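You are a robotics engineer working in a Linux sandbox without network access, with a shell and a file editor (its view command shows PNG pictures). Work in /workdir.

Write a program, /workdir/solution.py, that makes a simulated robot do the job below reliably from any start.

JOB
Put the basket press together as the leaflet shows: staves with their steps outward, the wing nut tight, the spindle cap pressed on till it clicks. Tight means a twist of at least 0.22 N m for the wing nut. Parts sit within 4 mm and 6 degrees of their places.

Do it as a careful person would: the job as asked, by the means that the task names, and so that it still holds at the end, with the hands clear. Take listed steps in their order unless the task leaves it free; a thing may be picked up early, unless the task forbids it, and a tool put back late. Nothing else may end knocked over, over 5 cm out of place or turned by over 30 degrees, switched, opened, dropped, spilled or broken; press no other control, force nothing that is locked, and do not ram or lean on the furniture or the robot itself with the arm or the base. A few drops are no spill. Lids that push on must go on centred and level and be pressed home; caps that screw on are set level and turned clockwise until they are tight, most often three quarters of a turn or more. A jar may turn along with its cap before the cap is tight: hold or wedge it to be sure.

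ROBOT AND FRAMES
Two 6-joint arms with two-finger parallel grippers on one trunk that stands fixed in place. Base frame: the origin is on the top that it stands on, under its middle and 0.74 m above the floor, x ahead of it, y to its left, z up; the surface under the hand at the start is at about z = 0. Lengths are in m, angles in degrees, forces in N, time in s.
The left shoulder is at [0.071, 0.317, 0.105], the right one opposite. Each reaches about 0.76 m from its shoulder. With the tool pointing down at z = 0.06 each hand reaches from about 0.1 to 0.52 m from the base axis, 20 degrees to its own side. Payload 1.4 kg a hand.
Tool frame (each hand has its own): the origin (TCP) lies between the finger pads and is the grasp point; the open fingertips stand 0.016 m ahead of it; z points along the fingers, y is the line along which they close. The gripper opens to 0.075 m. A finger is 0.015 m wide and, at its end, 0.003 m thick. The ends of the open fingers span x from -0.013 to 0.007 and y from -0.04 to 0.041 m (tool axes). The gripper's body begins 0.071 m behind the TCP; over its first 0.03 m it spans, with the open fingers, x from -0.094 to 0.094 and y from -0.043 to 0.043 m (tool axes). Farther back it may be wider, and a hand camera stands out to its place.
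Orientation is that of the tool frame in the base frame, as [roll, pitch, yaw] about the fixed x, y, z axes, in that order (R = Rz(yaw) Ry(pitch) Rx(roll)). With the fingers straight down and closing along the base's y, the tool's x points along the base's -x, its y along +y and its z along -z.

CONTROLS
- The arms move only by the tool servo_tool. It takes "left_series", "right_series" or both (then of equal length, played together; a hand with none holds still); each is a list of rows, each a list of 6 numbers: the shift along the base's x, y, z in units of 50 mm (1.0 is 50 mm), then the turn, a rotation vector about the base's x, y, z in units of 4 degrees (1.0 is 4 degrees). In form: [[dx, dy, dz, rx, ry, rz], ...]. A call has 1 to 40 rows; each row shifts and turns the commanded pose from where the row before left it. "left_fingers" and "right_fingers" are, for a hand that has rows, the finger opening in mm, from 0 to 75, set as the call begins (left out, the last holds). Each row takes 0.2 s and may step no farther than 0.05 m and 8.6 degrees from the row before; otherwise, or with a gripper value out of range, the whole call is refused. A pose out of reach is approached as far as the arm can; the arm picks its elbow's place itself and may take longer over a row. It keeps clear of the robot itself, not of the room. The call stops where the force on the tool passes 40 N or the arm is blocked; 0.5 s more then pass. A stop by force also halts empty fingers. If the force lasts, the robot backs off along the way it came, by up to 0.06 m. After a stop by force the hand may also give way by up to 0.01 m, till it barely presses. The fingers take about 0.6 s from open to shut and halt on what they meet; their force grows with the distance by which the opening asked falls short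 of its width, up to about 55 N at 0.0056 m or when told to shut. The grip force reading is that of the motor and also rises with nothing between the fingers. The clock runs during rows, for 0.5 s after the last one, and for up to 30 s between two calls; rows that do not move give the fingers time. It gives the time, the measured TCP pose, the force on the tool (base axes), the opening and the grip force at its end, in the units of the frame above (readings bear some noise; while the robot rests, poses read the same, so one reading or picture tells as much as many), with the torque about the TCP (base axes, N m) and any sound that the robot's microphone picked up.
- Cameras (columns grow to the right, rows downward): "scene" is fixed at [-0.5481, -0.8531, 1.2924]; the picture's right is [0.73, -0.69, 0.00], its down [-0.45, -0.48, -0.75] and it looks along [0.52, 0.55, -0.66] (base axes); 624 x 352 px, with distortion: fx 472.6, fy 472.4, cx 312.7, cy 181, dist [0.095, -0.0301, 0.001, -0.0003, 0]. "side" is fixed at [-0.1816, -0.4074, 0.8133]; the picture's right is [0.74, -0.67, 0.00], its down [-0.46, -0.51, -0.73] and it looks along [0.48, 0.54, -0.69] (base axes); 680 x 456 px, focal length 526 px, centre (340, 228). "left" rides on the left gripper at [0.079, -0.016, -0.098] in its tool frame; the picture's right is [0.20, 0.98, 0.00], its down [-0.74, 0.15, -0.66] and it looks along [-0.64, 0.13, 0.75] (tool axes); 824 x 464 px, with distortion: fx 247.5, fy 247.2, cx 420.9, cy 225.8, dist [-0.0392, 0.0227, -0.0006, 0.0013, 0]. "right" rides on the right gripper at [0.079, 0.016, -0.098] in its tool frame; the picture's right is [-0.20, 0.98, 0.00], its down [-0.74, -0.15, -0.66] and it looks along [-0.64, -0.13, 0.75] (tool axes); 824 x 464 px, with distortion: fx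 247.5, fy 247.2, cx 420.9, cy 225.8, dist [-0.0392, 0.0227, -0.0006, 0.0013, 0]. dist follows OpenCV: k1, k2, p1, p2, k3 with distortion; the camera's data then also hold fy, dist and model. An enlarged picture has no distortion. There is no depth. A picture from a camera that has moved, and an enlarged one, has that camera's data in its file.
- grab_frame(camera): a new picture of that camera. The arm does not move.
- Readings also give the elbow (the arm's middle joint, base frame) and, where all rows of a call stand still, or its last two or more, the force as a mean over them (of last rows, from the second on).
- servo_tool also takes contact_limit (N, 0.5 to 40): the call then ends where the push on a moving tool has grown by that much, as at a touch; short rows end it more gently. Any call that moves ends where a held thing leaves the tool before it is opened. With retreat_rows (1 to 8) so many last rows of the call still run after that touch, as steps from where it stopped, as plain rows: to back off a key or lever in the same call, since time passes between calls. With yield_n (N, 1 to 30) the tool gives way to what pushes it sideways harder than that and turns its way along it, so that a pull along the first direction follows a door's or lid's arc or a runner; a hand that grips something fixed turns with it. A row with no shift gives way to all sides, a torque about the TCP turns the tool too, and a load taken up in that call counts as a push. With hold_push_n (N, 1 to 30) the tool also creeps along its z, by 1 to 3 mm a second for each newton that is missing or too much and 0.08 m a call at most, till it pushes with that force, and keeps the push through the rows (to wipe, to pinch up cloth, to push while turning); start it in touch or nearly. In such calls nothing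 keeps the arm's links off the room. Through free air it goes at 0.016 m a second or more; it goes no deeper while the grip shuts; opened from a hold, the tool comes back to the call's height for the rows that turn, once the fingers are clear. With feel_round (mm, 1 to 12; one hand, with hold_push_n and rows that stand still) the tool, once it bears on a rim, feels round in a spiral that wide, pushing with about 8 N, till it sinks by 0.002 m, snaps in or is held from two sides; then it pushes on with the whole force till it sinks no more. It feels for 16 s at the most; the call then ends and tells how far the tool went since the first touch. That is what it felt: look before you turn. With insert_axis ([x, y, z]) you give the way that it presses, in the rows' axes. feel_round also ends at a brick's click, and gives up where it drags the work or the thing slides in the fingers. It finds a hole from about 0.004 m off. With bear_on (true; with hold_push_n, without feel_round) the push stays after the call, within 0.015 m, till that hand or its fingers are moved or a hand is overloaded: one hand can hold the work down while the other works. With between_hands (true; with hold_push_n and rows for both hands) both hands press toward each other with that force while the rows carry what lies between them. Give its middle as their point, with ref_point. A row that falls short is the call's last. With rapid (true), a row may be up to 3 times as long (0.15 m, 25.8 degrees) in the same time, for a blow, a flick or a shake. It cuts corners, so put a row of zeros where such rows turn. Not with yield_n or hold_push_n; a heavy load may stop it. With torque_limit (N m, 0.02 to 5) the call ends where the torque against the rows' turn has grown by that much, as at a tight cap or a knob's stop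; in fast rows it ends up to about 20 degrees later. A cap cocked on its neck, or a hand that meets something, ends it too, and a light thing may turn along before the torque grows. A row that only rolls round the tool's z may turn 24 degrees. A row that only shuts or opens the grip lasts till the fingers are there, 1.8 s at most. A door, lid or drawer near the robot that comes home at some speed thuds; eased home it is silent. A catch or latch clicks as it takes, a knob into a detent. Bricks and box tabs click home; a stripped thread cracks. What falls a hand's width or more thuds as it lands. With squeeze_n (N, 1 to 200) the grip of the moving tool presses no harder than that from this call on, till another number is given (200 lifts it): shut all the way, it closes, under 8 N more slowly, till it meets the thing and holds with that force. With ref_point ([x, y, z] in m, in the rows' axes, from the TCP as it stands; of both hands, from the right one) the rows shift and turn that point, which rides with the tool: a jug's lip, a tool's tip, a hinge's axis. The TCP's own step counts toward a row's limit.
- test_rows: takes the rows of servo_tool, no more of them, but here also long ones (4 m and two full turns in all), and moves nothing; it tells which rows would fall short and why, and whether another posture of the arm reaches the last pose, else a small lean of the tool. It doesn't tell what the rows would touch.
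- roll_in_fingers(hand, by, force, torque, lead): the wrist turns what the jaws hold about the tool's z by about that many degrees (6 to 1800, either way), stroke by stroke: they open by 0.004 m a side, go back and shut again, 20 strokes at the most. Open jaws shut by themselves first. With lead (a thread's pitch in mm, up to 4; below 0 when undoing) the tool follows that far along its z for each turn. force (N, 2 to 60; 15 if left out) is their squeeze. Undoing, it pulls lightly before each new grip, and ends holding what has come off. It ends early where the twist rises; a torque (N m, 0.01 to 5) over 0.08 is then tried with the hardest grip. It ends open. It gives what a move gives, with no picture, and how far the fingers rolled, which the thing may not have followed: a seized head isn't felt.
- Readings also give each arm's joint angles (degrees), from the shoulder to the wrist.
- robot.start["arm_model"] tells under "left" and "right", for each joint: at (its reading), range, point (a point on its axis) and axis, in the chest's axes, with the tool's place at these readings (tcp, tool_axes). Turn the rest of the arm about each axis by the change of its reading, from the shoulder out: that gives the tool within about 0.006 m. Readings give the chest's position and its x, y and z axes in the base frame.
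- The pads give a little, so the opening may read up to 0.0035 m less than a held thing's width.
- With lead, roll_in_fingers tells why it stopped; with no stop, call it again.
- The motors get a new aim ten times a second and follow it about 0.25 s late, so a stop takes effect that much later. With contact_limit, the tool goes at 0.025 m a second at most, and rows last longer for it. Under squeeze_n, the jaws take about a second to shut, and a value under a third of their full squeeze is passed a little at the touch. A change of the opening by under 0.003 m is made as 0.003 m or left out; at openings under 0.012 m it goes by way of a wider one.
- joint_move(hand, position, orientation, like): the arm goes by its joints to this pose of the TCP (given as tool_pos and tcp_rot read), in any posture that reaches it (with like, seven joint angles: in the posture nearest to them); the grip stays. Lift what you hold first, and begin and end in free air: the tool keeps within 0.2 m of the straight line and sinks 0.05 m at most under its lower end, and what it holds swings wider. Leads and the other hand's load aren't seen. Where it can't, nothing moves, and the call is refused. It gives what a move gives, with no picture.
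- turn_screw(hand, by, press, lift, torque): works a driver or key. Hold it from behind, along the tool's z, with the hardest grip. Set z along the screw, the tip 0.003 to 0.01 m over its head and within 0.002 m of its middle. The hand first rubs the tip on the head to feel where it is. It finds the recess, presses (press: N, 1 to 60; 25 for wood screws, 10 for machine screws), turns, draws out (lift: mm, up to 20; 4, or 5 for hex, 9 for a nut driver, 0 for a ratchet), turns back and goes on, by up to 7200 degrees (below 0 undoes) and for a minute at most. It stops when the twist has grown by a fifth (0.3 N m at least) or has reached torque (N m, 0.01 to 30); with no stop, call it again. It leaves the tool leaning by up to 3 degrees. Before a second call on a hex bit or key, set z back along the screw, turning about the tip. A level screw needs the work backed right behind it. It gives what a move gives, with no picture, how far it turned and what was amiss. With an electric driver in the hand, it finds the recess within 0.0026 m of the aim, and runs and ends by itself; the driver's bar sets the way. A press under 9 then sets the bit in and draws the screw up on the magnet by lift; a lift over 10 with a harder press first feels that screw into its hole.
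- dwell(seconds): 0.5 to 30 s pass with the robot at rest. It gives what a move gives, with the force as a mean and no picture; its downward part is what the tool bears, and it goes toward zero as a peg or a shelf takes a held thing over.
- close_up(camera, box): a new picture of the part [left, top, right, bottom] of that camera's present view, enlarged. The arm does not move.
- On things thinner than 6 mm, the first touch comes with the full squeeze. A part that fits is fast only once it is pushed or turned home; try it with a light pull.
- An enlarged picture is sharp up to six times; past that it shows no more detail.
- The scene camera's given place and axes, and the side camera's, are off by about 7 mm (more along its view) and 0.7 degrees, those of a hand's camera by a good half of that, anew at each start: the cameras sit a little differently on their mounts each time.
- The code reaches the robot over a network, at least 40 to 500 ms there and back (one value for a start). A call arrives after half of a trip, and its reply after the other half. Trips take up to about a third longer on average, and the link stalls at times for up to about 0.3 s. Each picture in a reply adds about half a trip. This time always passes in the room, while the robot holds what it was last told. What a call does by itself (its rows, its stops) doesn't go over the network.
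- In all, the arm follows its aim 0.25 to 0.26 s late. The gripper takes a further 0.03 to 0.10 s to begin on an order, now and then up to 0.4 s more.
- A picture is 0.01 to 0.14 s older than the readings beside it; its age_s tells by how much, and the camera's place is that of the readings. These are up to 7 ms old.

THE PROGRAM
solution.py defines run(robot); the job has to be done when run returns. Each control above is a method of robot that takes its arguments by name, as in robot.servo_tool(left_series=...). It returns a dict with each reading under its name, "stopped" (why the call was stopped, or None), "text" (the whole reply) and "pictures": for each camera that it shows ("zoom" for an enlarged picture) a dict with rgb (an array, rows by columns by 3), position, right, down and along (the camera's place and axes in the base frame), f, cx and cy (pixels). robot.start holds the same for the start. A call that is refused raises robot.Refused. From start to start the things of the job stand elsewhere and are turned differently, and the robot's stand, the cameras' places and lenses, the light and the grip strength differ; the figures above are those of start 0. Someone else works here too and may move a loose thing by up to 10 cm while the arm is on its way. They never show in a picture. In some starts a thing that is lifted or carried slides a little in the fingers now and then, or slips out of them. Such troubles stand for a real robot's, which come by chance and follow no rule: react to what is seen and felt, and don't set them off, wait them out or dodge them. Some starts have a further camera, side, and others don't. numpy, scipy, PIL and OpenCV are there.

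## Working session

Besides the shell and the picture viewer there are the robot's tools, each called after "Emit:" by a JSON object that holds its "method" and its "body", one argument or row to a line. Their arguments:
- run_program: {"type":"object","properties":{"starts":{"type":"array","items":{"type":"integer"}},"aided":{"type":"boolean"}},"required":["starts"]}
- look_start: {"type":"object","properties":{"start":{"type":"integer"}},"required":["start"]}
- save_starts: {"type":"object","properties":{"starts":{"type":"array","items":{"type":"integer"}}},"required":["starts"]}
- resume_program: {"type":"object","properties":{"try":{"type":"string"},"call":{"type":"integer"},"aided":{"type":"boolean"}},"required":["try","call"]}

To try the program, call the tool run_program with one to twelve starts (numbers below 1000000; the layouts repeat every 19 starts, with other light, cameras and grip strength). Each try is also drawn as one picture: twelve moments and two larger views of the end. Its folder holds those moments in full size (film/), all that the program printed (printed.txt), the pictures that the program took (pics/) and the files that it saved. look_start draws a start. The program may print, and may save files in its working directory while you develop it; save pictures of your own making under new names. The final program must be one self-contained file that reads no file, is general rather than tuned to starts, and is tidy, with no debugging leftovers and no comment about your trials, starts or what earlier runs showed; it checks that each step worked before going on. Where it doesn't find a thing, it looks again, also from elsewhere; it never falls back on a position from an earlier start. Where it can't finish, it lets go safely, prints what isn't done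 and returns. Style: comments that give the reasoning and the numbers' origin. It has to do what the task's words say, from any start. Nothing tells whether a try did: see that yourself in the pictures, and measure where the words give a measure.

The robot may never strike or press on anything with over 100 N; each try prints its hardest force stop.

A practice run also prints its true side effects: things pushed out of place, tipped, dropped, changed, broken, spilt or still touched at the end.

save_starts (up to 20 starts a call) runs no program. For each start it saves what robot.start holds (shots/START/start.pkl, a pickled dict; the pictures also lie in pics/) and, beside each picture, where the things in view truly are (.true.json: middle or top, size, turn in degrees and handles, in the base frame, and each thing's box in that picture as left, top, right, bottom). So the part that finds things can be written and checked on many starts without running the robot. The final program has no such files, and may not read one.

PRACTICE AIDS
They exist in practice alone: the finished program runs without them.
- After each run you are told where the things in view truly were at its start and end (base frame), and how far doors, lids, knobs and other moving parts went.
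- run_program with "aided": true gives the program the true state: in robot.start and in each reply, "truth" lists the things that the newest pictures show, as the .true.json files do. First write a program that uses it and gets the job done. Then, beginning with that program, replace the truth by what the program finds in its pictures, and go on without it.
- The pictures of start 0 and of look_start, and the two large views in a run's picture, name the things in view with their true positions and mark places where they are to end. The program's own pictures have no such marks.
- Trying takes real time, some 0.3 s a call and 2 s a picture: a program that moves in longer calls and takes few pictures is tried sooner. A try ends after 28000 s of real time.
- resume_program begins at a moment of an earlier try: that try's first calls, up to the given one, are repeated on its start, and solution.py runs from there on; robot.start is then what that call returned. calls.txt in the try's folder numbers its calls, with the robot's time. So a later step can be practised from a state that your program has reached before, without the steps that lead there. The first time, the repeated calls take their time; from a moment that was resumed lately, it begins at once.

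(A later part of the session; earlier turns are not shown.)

View /workdir/pics/m.png

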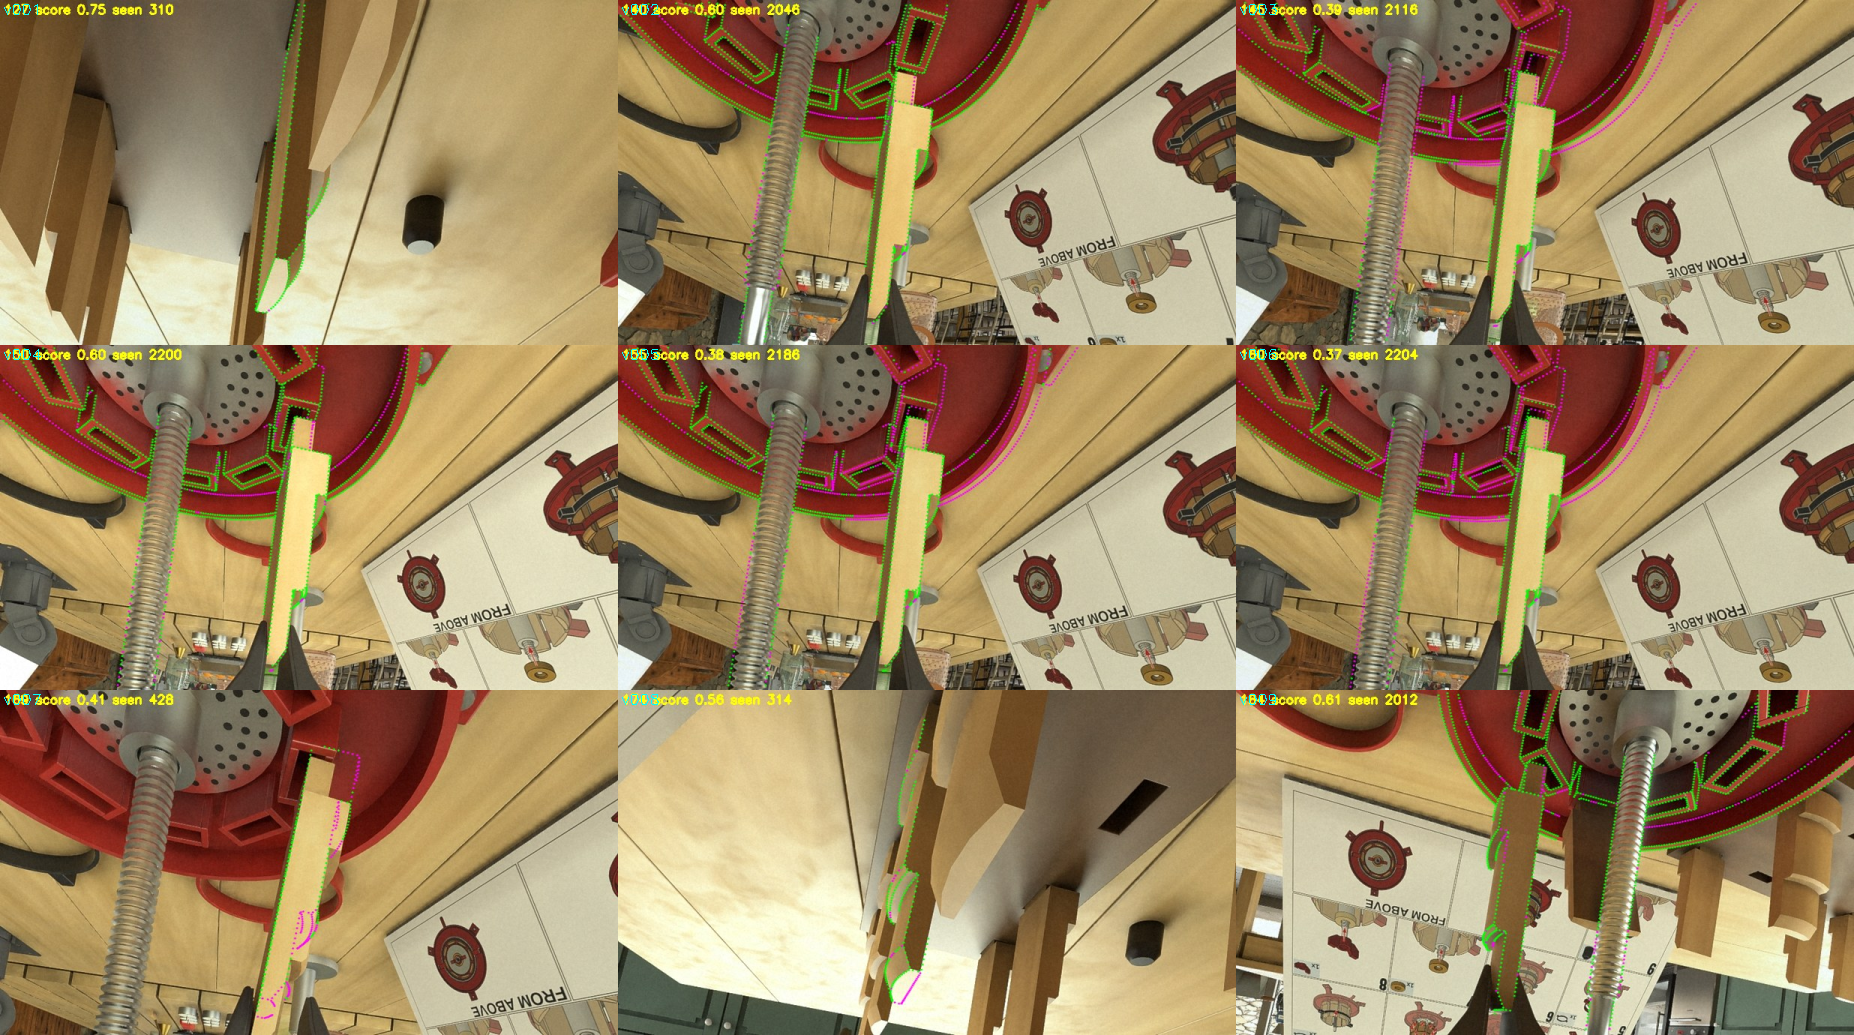

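```bash
cd /workdir; ls runs/015_start0/pics | head -50 | tr '\n' ' '; cat runs/015_start0/pics/$(ls runs/015_start0/pics | grep json | head -1); sed -n 1,200p dev/tools.py | grep -n "def " ; python - <<'EOF'
import cv2,glob
f=sorted(glob.glob('/workdir/runs/015_start0/pics/*.png'))
a=cv2.imread(f[1])[60:200,320:460];b=cv2.imread(f[3])[60:200,340:480];c=cv2.imread(f[8])[70:210,330:470]
import numpy as np
cv2.imwrite('/workdir/pics/m.png',cv2.resize(np.hstack([a,b,c]),None,fx=4,fy=4,interpolation=cv2.INTER_CUBIC))
EOF
```

```text
161_zoom.json 161_zoom.png 176_zoom.json 176_zoom.png 181_zoom.json 181_zoom.png 187_zoom.json 187_zoom.png 193_zoom.json 193_zoom.png 198_zoom.json 198_zoom.png 208_zoom.json 208_zoom.png 214_zoom.json 214_zoom.png 225_zoom.json 225_zoom.png 231_zoom.json 231_zoom.png 236_zoom.json 236_zoom.png 242_zoom.json 242_zoom.png 247_zoom.json 247_zoom.png 256_zoom.json 256_zoom.png {"position": [0.3949, 0.2086, 0.164], "right": [-0.9975, 0.0063, -0.0697], "down": [-0.0685, 0.1132, 0.9912], "along": [0.0141, 0.9935, -0.1125], "f": 679.2, "cx": 347.3, "cy": 629.8, "age_s": 0.021}7:def campose(p): return pose(Rotation.from_matrix(np.array([p['right'],p['down'],p['along']]).T).as_matrix(),p['position'])
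8:def toolpose(r,h): return pose(Rotation.from_euler('xyz',r[h+'_tcp_rot'],degrees=True).as_matrix(),r[h+'_tool_pos'])
9:def shots(path):
16:def draw(view,fit=None,sc=1):
23:def mont(ims,cols,path='/workdir/pics/m.png',sc=1):
29:def show(d): return np.r_[d[:3]/MM,d[3:]/DEG]
30:def slide_scores(view,items,radius,blur):
45:def slide(view,items,link,radius,blur=2,top=4):
56:def robust(views,items,link,radius,widths=(4,2,1,.5,.25),top=4):
65:def defaults(fn): return {k:v.default for k,v in inspect.signature(fn).parameters.items() if v.default is not inspect._empty}
66:def dimfit(views,groups,widths=(1,.7,.5,.35,.25,.2,.2),sd=1.5):
99:def gripper_items(hand,width,margin=.005):
101:def handview(s,hand=None,spread=(8,8,8,4,4,4)):
```

View /workdir/pics/m.png

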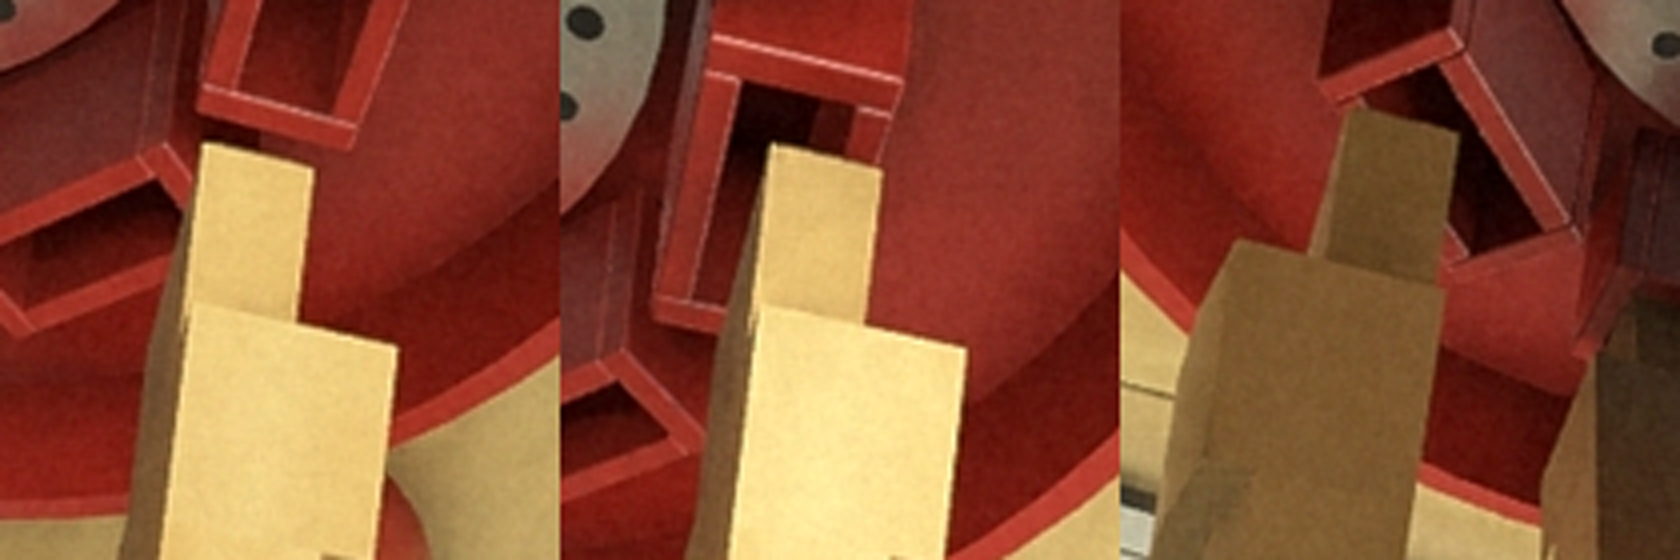

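```bash
cd /workdir; wc -l src/* dev/*.py; cat dev/mk.sh
```

```text
    21 src/0_head.py
   482 src/a_geo.py
   194 src/b_parts.py
   319 src/c_arm.py
   189 src/d_scene.py
   168 src/e_find.py
   120 src/f_plan.py
   135 src/g_handle.py
  1628 dev/core.py
    92 dev/dbg.py
    20 dev/e1.py
    13 dev/e10.py
     5 dev/e11.py
    15 dev/e2.py
    20 dev/e3.py
    35 dev/e4.py
    25 dev/e5.py
    14 dev/e6.py
    14 dev/e7.py
    25 dev/e8.py
    26 dev/e9.py
    15 dev/f1.py
    32 dev/f2.py
    29 dev/f3.py
    10 dev/f4.py
    28 dev/f5.py
    18 dev/f6.py
    29 dev/fake.py
    26 dev/g1.py
    42 dev/g2.py
   418 dev/geo.py
    18 dev/kin0.py
    20 dev/lay.py
    88 dev/lib0.py
    21 dev/m1.py
    18 dev/m2.py
    14 dev/mont.py
    24 dev/off.py
    27 dev/p1.py
     9 dev/p2.py
    17 dev/p3.py
    11 dev/p4.py
    59 dev/shapes.py
    11 dev/t1.py
    11 dev/t2.py
    34 dev/t3.py
    12 dev/t4.py
     9 dev/t5.py
    20 dev/t6.py
    17 dev/t7.py
   103 dev/tools.py
    15 dev/ws.py
  4765 total
#!/bin/bash
# usage: mk.sh [tail.py]  -> builds /workdir/dev/core.py (no tail) and solution.py (with tail)
cd /workdir; cat src/*.py > dev/core.py; cat dev/core.py "$@" > solution.py
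```

```bash
cd /workdir; cat src/0_head.py src/a_geo.py
```

```text
"""Puts the basket press together with two arms and their hand cameras."""

import functools
import math

import cv2
import numpy as np
from scipy.optimize import least_squares, linear_sum_assignment
from scipy.spatial import ConvexHull
from scipy.spatial.distance import cdist
from scipy.spatial.transform import Rotation

MM = 0.001
DEG = math.pi / 180
UP = np.array([0.0, 0.0, 1.0])


class Trouble(Exception):
    """A step did not work; the text says what was seen or felt."""


# ---------------------------------------------------------------------------
# Rigid motions. A pose is a 4 x 4 matrix; lengths are in metres.
# ---------------------------------------------------------------------------

def turn(vector):
    return cv2.Rodrigues(np.asarray(vector, float))[0]


def turn_vector(R):
    return Rotation.from_matrix(R[:3, :3]).as_rotvec()


def pose(R=None, p=(0, 0, 0)):
    T = np.eye(4)
    if R is not None:
        T[:3, :3] = R
    T[:3, 3] = p
    return T


def shift(x=0.0, y=0.0, z=0.0):
    return pose(None, (x, y, z))


def rot_x(degrees):
    return pose(turn([degrees * DEG, 0, 0]))


def rot_y(degrees):
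    return pose(turn([0, degrees * DEG, 0]))


def rot_z(degrees):
    return pose(turn([0, 0, degrees * DEG]))


def inverse(T):
    return pose(T[:3, :3].T, -T[:3, :3].T @ T[:3, 3])


def apply(T, points):
    return np.asarray(points, float) @ T[:3, :3].T + T[:3, 3]


def unit(v):
    v = np.asarray(v, float)
    return v / (np.linalg.norm(v, axis=-1, keepdims=True) + 1e-12)


def yaw_of(T):
    return math.atan2(T[1, 0] - T[0, 1], T[0, 0] + T[1, 1]) / DEG


def tilt_of(T):
    return math.acos(np.clip(T[2, 2], -1, 1)) / DEG


def wrap(degrees, period=360.0):
    return (degrees + period / 2) % period - period / 2


def upright(T):
    """The same place and heading, without any tilt."""
    return shift(*T[:3, 3]) @ rot_z(yaw_of(T))


def about(point, vector):
    """A turn about an axis through this point."""
    return shift(*point) @ pose(turn(vector)) @ shift(*-np.asarray(point))


def blend(A, B, t):
    """The pose a share t of the straight way from A to B."""
    R = turn(t * turn_vector(B[:3, :3] @ A[:3, :3].T)) @ A[:3, :3]
    return pose(R, A[:3, 3] + t * (B[:3, 3] - A[:3, 3]))


def gap(A, B):
    """Shift and turn, in the outer axes, that take pose A to pose B."""
    return np.r_[B[:3, 3] - A[:3, 3], turn_vector(B[:3, :3] @ A[:3, :3].T)]


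def moved(T, step):
    """Pose T after a shift and a turn about its own origin, in the outer axes."""
    return pose(turn(step[3:]) @ T[:3, :3], T[:3, 3] + step[:3])


# ---------------------------------------------------------------------------
# Shapes: the edges a camera can see, and the solids that hide edges.
# ---------------------------------------------------------------------------

def sample_count(length):
    return max(2, int(round(length / (1.5 * MM))))


class Shape:
    """A rigid thing in its own frame. Its builders take millimetres."""

    def __init__(self):
        self.points = np.zeros((0, 3))
        self.tangents = np.zeros((0, 3))
        self.cones = []     # (r0, z0, r1, z1) about z: outlines depend on the eye
        self.hulls = []     # convex solids, as rows [normal, offset]
        self.tubes = []     # (inner r, outer r, z0, z1) about z
        self.blocks = []    # corners around each of these solids

    def _edges(self, points, tangents):
        self.points = np.vstack([self.points, points])
        self.tangents = np.vstack([self.tangents, unit(tangents)])

    def lines(self, corners, closed=False):
        corners = np.asarray(corners, float) * MM
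        for a, b in zip(corners, np.roll(corners, -1, 0) if closed else corners[1:]):
            n = sample_count(np.linalg.norm(b - a))
            t = (np.arange(n)[:, None] + 0.5) / n
            self._edges(a + t * (b - a), np.tile(b - a, (n, 1)))

    def arc(self, r, z, centre=(0, 0), span=math.pi):
        n = sample_count(2 * span * r * MM)
        a = span * ((np.arange(n) + 0.5) * 2 / n - 1)
        self._edges(np.c_[centre[0] + r * np.cos(a), centre[1] + r * np.sin(a), 0 * a + z] * MM,
                    np.c_[-np.sin(a), np.cos(a), 0 * a])

    def lathe(self, profile):
        """Rims and outlines of a turned surface, given as (r, z) pairs."""
        for r, z in profile:
            self.arc(r, z)
        for a, b in zip(profile, profile[1:]):
            if abs(b[1] - a[1]) > 2:
                self.cones.append(np.r_[a, b] * MM)

    def tube(self, inner, outer, z0, z1):
        self.tubes.append(np.array([inner, outer, z0, z1]) * MM)
        self.blocks.append(np.array([(outer * math.cos(a), outer * math.sin(a), z) for z in (z0, z1)
                                     for a in np.arange(16) * math.pi / 8]) * MM)

    def solid(self, corners):
        corners = np.asarray(corners, float) * MM
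        self.hulls.append(np.unique(ConvexHull(corners).equations.round(7), axis=0))
        self.blocks.append(corners)

    def prism(self, near, far, edges=True):
        """A convex solid between two matching outlines."""
        self.solid(np.vstack([near, far]))
        if edges:
            self.lines(near, True)
            self.lines(far, True)
            for a, b in zip(near, far):
                self.lines([a, b])

    def box(self, x, y, z, edges=True):
        ring = [(x[0], y[0]), (x[1], y[0]), (x[1], y[1]), (x[0], y[1])]
        self.prism([(*c, z[0]) for c in ring], [(*c, z[1]) for c in ring], edges)

    def add(self, other, T):
        """Take in the straight edges and convex solids of another shape."""
        self._edges(apply(T, other.points), other.tangents @ T[:3, :3].T)
        self.hulls += [h @ inverse(T) for h in other.hulls]
        self.blocks += [apply(T, block) for block in other.blocks]

    def edges_from(self, eye):
        """Points and tangents of all edges and outlines, for an eye at this place."""
        points, tangents = [self.points], [self.tangents]
        reach, bearing = math.hypot(eye[0], eye[1]), math.atan2(eye[1], eye[0])
        for r0, z0, r1, z1 in self.cones:
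            cosine = (r0 + (r1 - r0) / (z1 - z0) * (eye[2] - z0)) / max(reach, 1e-6)
            n = sample_count(abs(z1 - z0))
            t = (np.arange(n)[:, None] + 0.5) / n
            for side in (-1, 1) if abs(cosine) < 1 else ():
                a = bearing + side * math.acos(cosine)
                low = np.array([r0 * math.cos(a), r0 * math.sin(a), z0])
                high = np.array([r1 * math.cos(a), r1 * math.sin(a), z1])
                points.append(low + t * (high - low))
                tangents.append(np.tile(unit(high - low), (n, 1)))
        return np.vstack(points), np.vstack(tangents)

    def hides(self, eye, points, skin=0.08 * MM):
        """Which points lie behind a solid of this shape, shrunk by skin."""
        hidden = np.zeros(len(points), bool)
        rays = eye - points
        with np.errstate(divide="ignore", invalid="ignore"):
            for hull in self.hulls:
                out = points @ hull[:, :3].T + hull[:, 3] + skin
                rate = rays @ hull[:, :3].T
                t = -out / rate
                enter = np.where(rate < 0, t, 0).max(1)
                leave = np.where(rate >= 0, t, 1).min(1)
                hidden |= np.maximum(enter, 0) < np.minimum(leave, 1)
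            a = (rays[:, :2] ** 2).sum(1) + 1e-12
            b = (rays[:, :2] * points[:, :2]).sum(1) / a
            c = (points[:, :2] ** 2).sum(1)
            for inner, outer, z0, z1 in self.tubes:
                ta = (z0 + skin - points[:, 2]) / rays[:, 2]
                tb = (z1 - skin - points[:, 2]) / rays[:, 2]
                half = np.sqrt(b * b - (c - (outer - skin) ** 2) / a)
                enter = np.maximum(np.maximum(np.minimum(ta, tb), -b - half), 0)
                leave = np.minimum(np.minimum(np.maximum(ta, tb), -b + half), 1)
                half = np.sqrt(b * b - (c - (inner + skin) ** 2) / a)
                in_bore = (inner > 0) & (enter >= -b - half) & (leave <= -b + half)
                hidden |= (enter < leave) & ~in_bore
        return hidden

    def distance(self, points):
        """How far points are from the solids; never more than the truth, below 0 inside."""
        least = np.full(len(points), np.inf)
        for hull in self.hulls:
            least = np.minimum(least, (hull[:, :3] @ points.T + hull[:, 3:]).max(0))
        r, z = np.hypot(points[:, 0], points[:, 1]), points[:, 2]
        for inner, outer, z0, z1 in self.tubes:
            across = np.maximum(inner - r if inner else -1, r - outer)
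            along = np.maximum(z0 - z, z - z1)
            least = np.minimum(least, np.where(np.minimum(across, along) > 0,
                                               np.hypot(across, along), np.maximum(across, along)))
        return least


# ---------------------------------------------------------------------------
# Fitting shapes to the edges in pictures.
# ---------------------------------------------------------------------------

class Link:
    """A pose that a fit may change, with how well it is known beforehand.

    The spread is (x, y, z in mm, then turns about x, y, z in degrees) in the
    link's own axes. A link without a spread stays as it is.
    """

    def __init__(self, T, spread=None):
        self.T = T.copy()
        self.prior = T.copy()
        self.weight = None
        if spread is not None:
            self.weight = np.diag((np.array(spread) * ([MM] * 3 + [DEG] * 3)) ** -2.0)

    def offset(self):
        D = inverse(self.prior) @ self.T
        return np.r_[D[:3, 3], turn_vector(D)]


def chain_pose(chain):
    T = np.eye(4)
    for link in chain:
        T = T @ link.T
    return T


class Item:
    """A shape placed by a chain of links. One that is not fitted only hides others."""

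    def __init__(self, shape, *chain, fitted=True, margin=0.0):
        self.shape, self.chain, self.fitted, self.margin = shape, chain, fitted, margin


class View:
    """A picture, the chain of links that places its camera, and what it shows."""

    def __init__(self, picture, chain, items=()):
        self.picture, self.chain, self.items = picture, chain, list(items)
        self.size = np.array(picture["rgb"].shape[1::-1])
        self.f = picture["f"]
        # On a log scale a dark edge in the shade counts as much as a lit one.
        self.image = np.log(cv2.GaussianBlur(picture["rgb"].astype(np.float32), (0, 0), 0.8) + 25)

    def pixels(self, local):
        """Pixels of points given in the camera's axes."""
        p = self.picture
        depth = np.maximum(local[:, 2], 1e-3)
        x, y = np.clip(local[:, 0] / depth, -3, 3), np.clip(local[:, 1] / depth, -3, 3)
        if "dist" in p:
            k1, k2, p1, p2, k3 = p["dist"]
            r2 = x * x + y * y
            g = np.maximum(1 + r2 * (k1 + r2 * (k2 + r2 * k3)), 0.7)
            x, y = (x * g + 2 * p1 * x * y + p2 * (r2 + 2 * x * x),
                    y * g + 2 * p2 * x * y + p1 * (r2 + 2 * y * y))
        # Arrays count from the first pixel's middle, the camera data from its corner.
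        return np.c_[p["cx"] + p["f"] * x, p["cy"] + p.get("fy", p["f"]) * y] - 0.5

    def project(self, points):
        return self.pixels(apply(inverse(chain_pose(self.chain)), np.atleast_2d(points)))

    def scale(self, point):
        """Pixels to the millimetre at this point."""
        return self.f * MM / apply(inverse(chain_pose(self.chain)), point)[2]

    def traces(self):
        """For each fitted item, the stretches of its edges that this picture shows."""
        camera = chain_pose(self.chain)
        placed = [(item, chain_pose(item.chain)) for item in self.items]
        found = []
        for item, T in placed:
            if not item.fitted:
                continue
            points, tangents = item.shape.edges_from(apply(inverse(T), camera[:3, 3]))
            to_camera = inverse(camera) @ T
            local = apply(to_camera, points)
            at = self.pixels(local)
            along = self.pixels(local + 1.5 * MM * tangents @ to_camera[:3, :3].T) - at
            length = np.linalg.norm(along, axis=1)
            # Edges seen end on have no direction in the picture.
            keep = (local[:, 2] > 0.02) & (length > 0.35 * MM * self.f / local[:, 2])
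            keep &= ((at > 3) & (at < self.size - 4)).all(1)
            index = np.flatnonzero(keep)
            for other, U in placed:
                if len(index):
                    skin = 0.08 * MM if other is item else 0.08 * MM - other.margin
                    inside = inverse(U)
                    index = index[~other.shape.hides(apply(inside, camera[:3, 3]),
                                                     apply(inside @ T, points[index]), skin)]
            if len(index):
                found.append(Trace(self, item, points[index], at[index], along[index]))
        return found


class Trace:
    """Sample points on one item's edges in one view, with the picture's edges near them."""

    def __init__(self, view, item, points, at, along):
        self.view, self.item, self.points, self.at = view, item, points, at
        self.length = np.linalg.norm(along, axis=1)
        self.along = unit(along)
        self.normal = self.along[:, ::-1] * [-1, 1]

    def search(self, radius):
        """Find the edges within radius pixels across each sample."""
        steps = np.arange(-radius - 2, radius + 3, dtype=np.float32)
        line = self.at[:, None] + steps[None, :, None] * self.normal[:, None]
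        profile = 0
        for t in (-2, -1, 0, 1, 2):
            grid = line + (t * np.clip(self.length / 4, 0.5, 1.5))[:, None, None] * self.along[:, None]
            profile = profile + cv2.remap(self.view.image, grid.astype(np.float32), None,
                                          cv2.INTER_LINEAR, borderMode=cv2.BORDER_REPLICATE)
        slope = np.sqrt((((profile[:, 2:] - profile[:, :-2]) / 10) ** 2).mean(2))
        before, here, after = slope[:, :-2], slope[:, 1:-1], slope[:, 2:]
        peak = (here > before) & (here >= after)
        # Grain gives slopes up to about 0.008 a pixel; from 0.04 on an edge is plain.
        over = np.maximum(here - 0.008, 0)
        strength = np.where(peak, over / (over + 0.03), 0)
        place = steps[2:-2] + 0.5 * (before - after) / np.minimum(before - 2 * here + after, -1e-9)
        best = np.argsort(-strength, axis=1)[:, :6]
        self.strength = np.take_along_axis(strength, best, 1)
        self.place = np.take_along_axis(np.where(peak, place, 0), best, 1)

    def match(self, sigma):
        """Each sample's distance to its likely edge (pixels) and the trust in it."""
        camera = chain_pose(self.view.chain)
        self.world = apply(chain_pose(self.item.chain), self.points)
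        self.local = apply(inverse(camera), self.world)
        now = ((self.view.pixels(self.local) - self.at) * self.normal).sum(1)
        away = self.place - now[:, None]
        share = self.strength * np.exp(-0.5 * (away / sigma) ** 2)
        total = share.sum(1)
        self.support = share.max(1)
        return (share * away).sum(1) / (total + 1e-9), total / (total + 0.15)

    def gradient(self):
        """Pixels across each edge for a metre's move of its point, in the outer axes."""
        x, y, z = self.local.T
        g = np.c_[self.normal, -(self.normal[:, 0] * x + self.normal[:, 1] * y) / z]
        return (g * (self.view.f / z)[:, None]) @ chain_pose(self.view.chain)[:3, :3].T

    def rows(self, slots):
        """The same for the steps of all free links."""
        g = self.gradient()
        J = np.zeros((len(g), 6 * len(slots)))
        for chain, sign in ((self.item.chain, 1), (self.view.chain, -1)):
            T = np.eye(4)
            for link in chain:
                T = T @ link.T
                if link in slots:
                    k = 6 * slots[link]
                    J[:, k:k + 3] += sign * g @ T[:3, :3]
                    J[:, k + 3:k + 6] += sign * np.cross(self.world - T[:3, 3], g) @ T[:3, :3]
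        return J

    def scale(self):
        """Pixels to the millimetre."""
        depth = np.median(apply(inverse(chain_pose(self.view.chain)) @ chain_pose(self.item.chain),
                                self.points)[:, 2])
        return self.view.f * MM / depth


class Fit:
    """Moves the free links until the shapes' edges lie on the pictures' edges.

    The search narrows through the given widths (mm on the thing itself).
    """

    def __init__(self, views, widths=(2.0, 1.0, 0.5, 0.25)):
        self.slots = {}
        for view in views:
            for link in [*view.chain, *(k for item in view.items for k in item.chain)]:
                if link.weight is not None:
                    self.slots.setdefault(link, len(self.slots))
        for width in widths:
            self.traces = [trace for view in views for trace in view.traces()]
            for trace in self.traces:
                trace.px_per_mm = trace.scale()
                trace.sigma = float(np.clip(width * trace.px_per_mm, 0.6, 20))
                trace.search(int(3 * trace.sigma + 2))
            for _ in range(4 if self.slots else 0):
                self.step()
        for trace in self.traces:
            trace.match(max(0.8, 0.3 * trace.px_per_mm))

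    def step(self):
        n = 6 * len(self.slots)
        H, b = np.zeros((n, n)), np.zeros(n)
        for link, k in self.slots.items():
            H[6 * k:6 * k + 6, 6 * k:6 * k + 6] = link.weight
            b[6 * k:6 * k + 6] = -link.weight @ link.offset()
        for trace in self.traces:
            away, trust = trace.match(trace.sigma)
            # Neighbouring samples share their errors: some 20 pixels make one measurement.
            w = trust * np.minimum(trace.length, 5) / 20 / trace.sigma ** 2
            J = trace.rows(self.slots)
            H += J.T @ (J * w[:, None])
            b += J.T @ (w * away)
        self.covariance = np.linalg.inv(H)
        change = self.covariance @ b
        for link, k in self.slots.items():
            link.T = link.T @ pose(turn(change[6 * k + 3:6 * k + 6]), change[6 * k:6 * k + 3])

    def seen(self, *items):
        """Millimetres of edge in view, of these items or of all."""
        return 1.5 * sum(len(t.points) for t in self.traces if not items or t.item in items)

    def score(self, *items):
        """How well edges in view lie on picture edges: 0 not at all, near 1 everywhere."""
        support = [t.support for t in self.traces if not items or t.item in items]
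        return float(np.concatenate(support).mean()) if support else 0.0

    def spread(self, link):
        k = 6 * self.slots[link]
        return np.sqrt(np.diag(self.covariance)[k:k + 6]) / ([MM] * 3 + [DEG] * 3)


def best_fit(views, link, starts, widths, *items):
    """Fit from several starting poses of one link, and keep the best."""
    links = {k for view in views for k in [*view.chain, *(k for item in view.items for k in item.chain)]}
    before, best = {k: k.T for k in links}, None
    for start in starts or [link.T]:
        for k in links:
            k.T = before[k]
        link.T = start
        fit = Fit(views, widths)
        if best is None or fit.score(*items) > best.score(*items):
            best, after = fit, {k: k.T for k in links}
    for k in links:
        k.T = after[k]
    return best


def edge_maps(view, blur):
    """How much of an edge there is at each pixel, for eight directions of its normal."""
    gx, gy = (cv2.Sobel(view.image, cv2.CV_32F, *order) / 8 for order in ((1, 0), (0, 1)))
    maps = []
    for angle in np.arange(8) * math.pi / 8:
        c, s = math.cos(angle), math.sin(angle)
        across, along = (np.sqrt((g ** 2).mean(2)) for g in (gx * c + gy * s, gy * c - gx * s))
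        over = np.maximum(across - 2 * along - 0.005, 0)
        maps.append(cv2.GaussianBlur(cv2.dilate(over / (over + 0.03), np.ones((2, 2))), (0, 0), blur))
    return np.array(maps)


def sweep(view, maps, shape, T, offsets, free):
    """How well a shape's edges meet the picture's, at pose T shifted by each offset.

    Only pixels that are marked free count; a place where most edges are not, scores 0.
    """
    camera = chain_pose(view.chain)
    eye = apply(inverse(T), camera[:3, 3])
    points, tangents = shape.edges_from(eye)
    pick = np.random.default_rng(0).permutation(len(points))[:400]
    pick = pick[~shape.hides(eye, points[pick])][:140]
    local = apply(inverse(camera) @ T, points[pick])
    along = view.pixels(local + MM * tangents[pick] @ (inverse(camera) @ T)[:3, :3].T) - view.pixels(local)
    direction = np.round(np.arctan2(along[:, 0], -along[:, 1]) * 8 / math.pi).astype(int) % 8
    shifted = (local + (offsets @ camera[:3, :3])[:, None]).astype(np.float32)
    at = np.round(view.pixels(shifted.reshape(-1, 3))).reshape(len(offsets), -1, 2)
    u, v = np.clip(at, 0, view.size - 1).astype(int).transpose(2, 0, 1)
    counts = free[v, u] & (u == at[..., 0]) & (v == at[..., 1])
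    return (maps[direction, v, u] * counts).sum(1) / np.maximum(counts.sum(1), 0.7 * len(pick))
```

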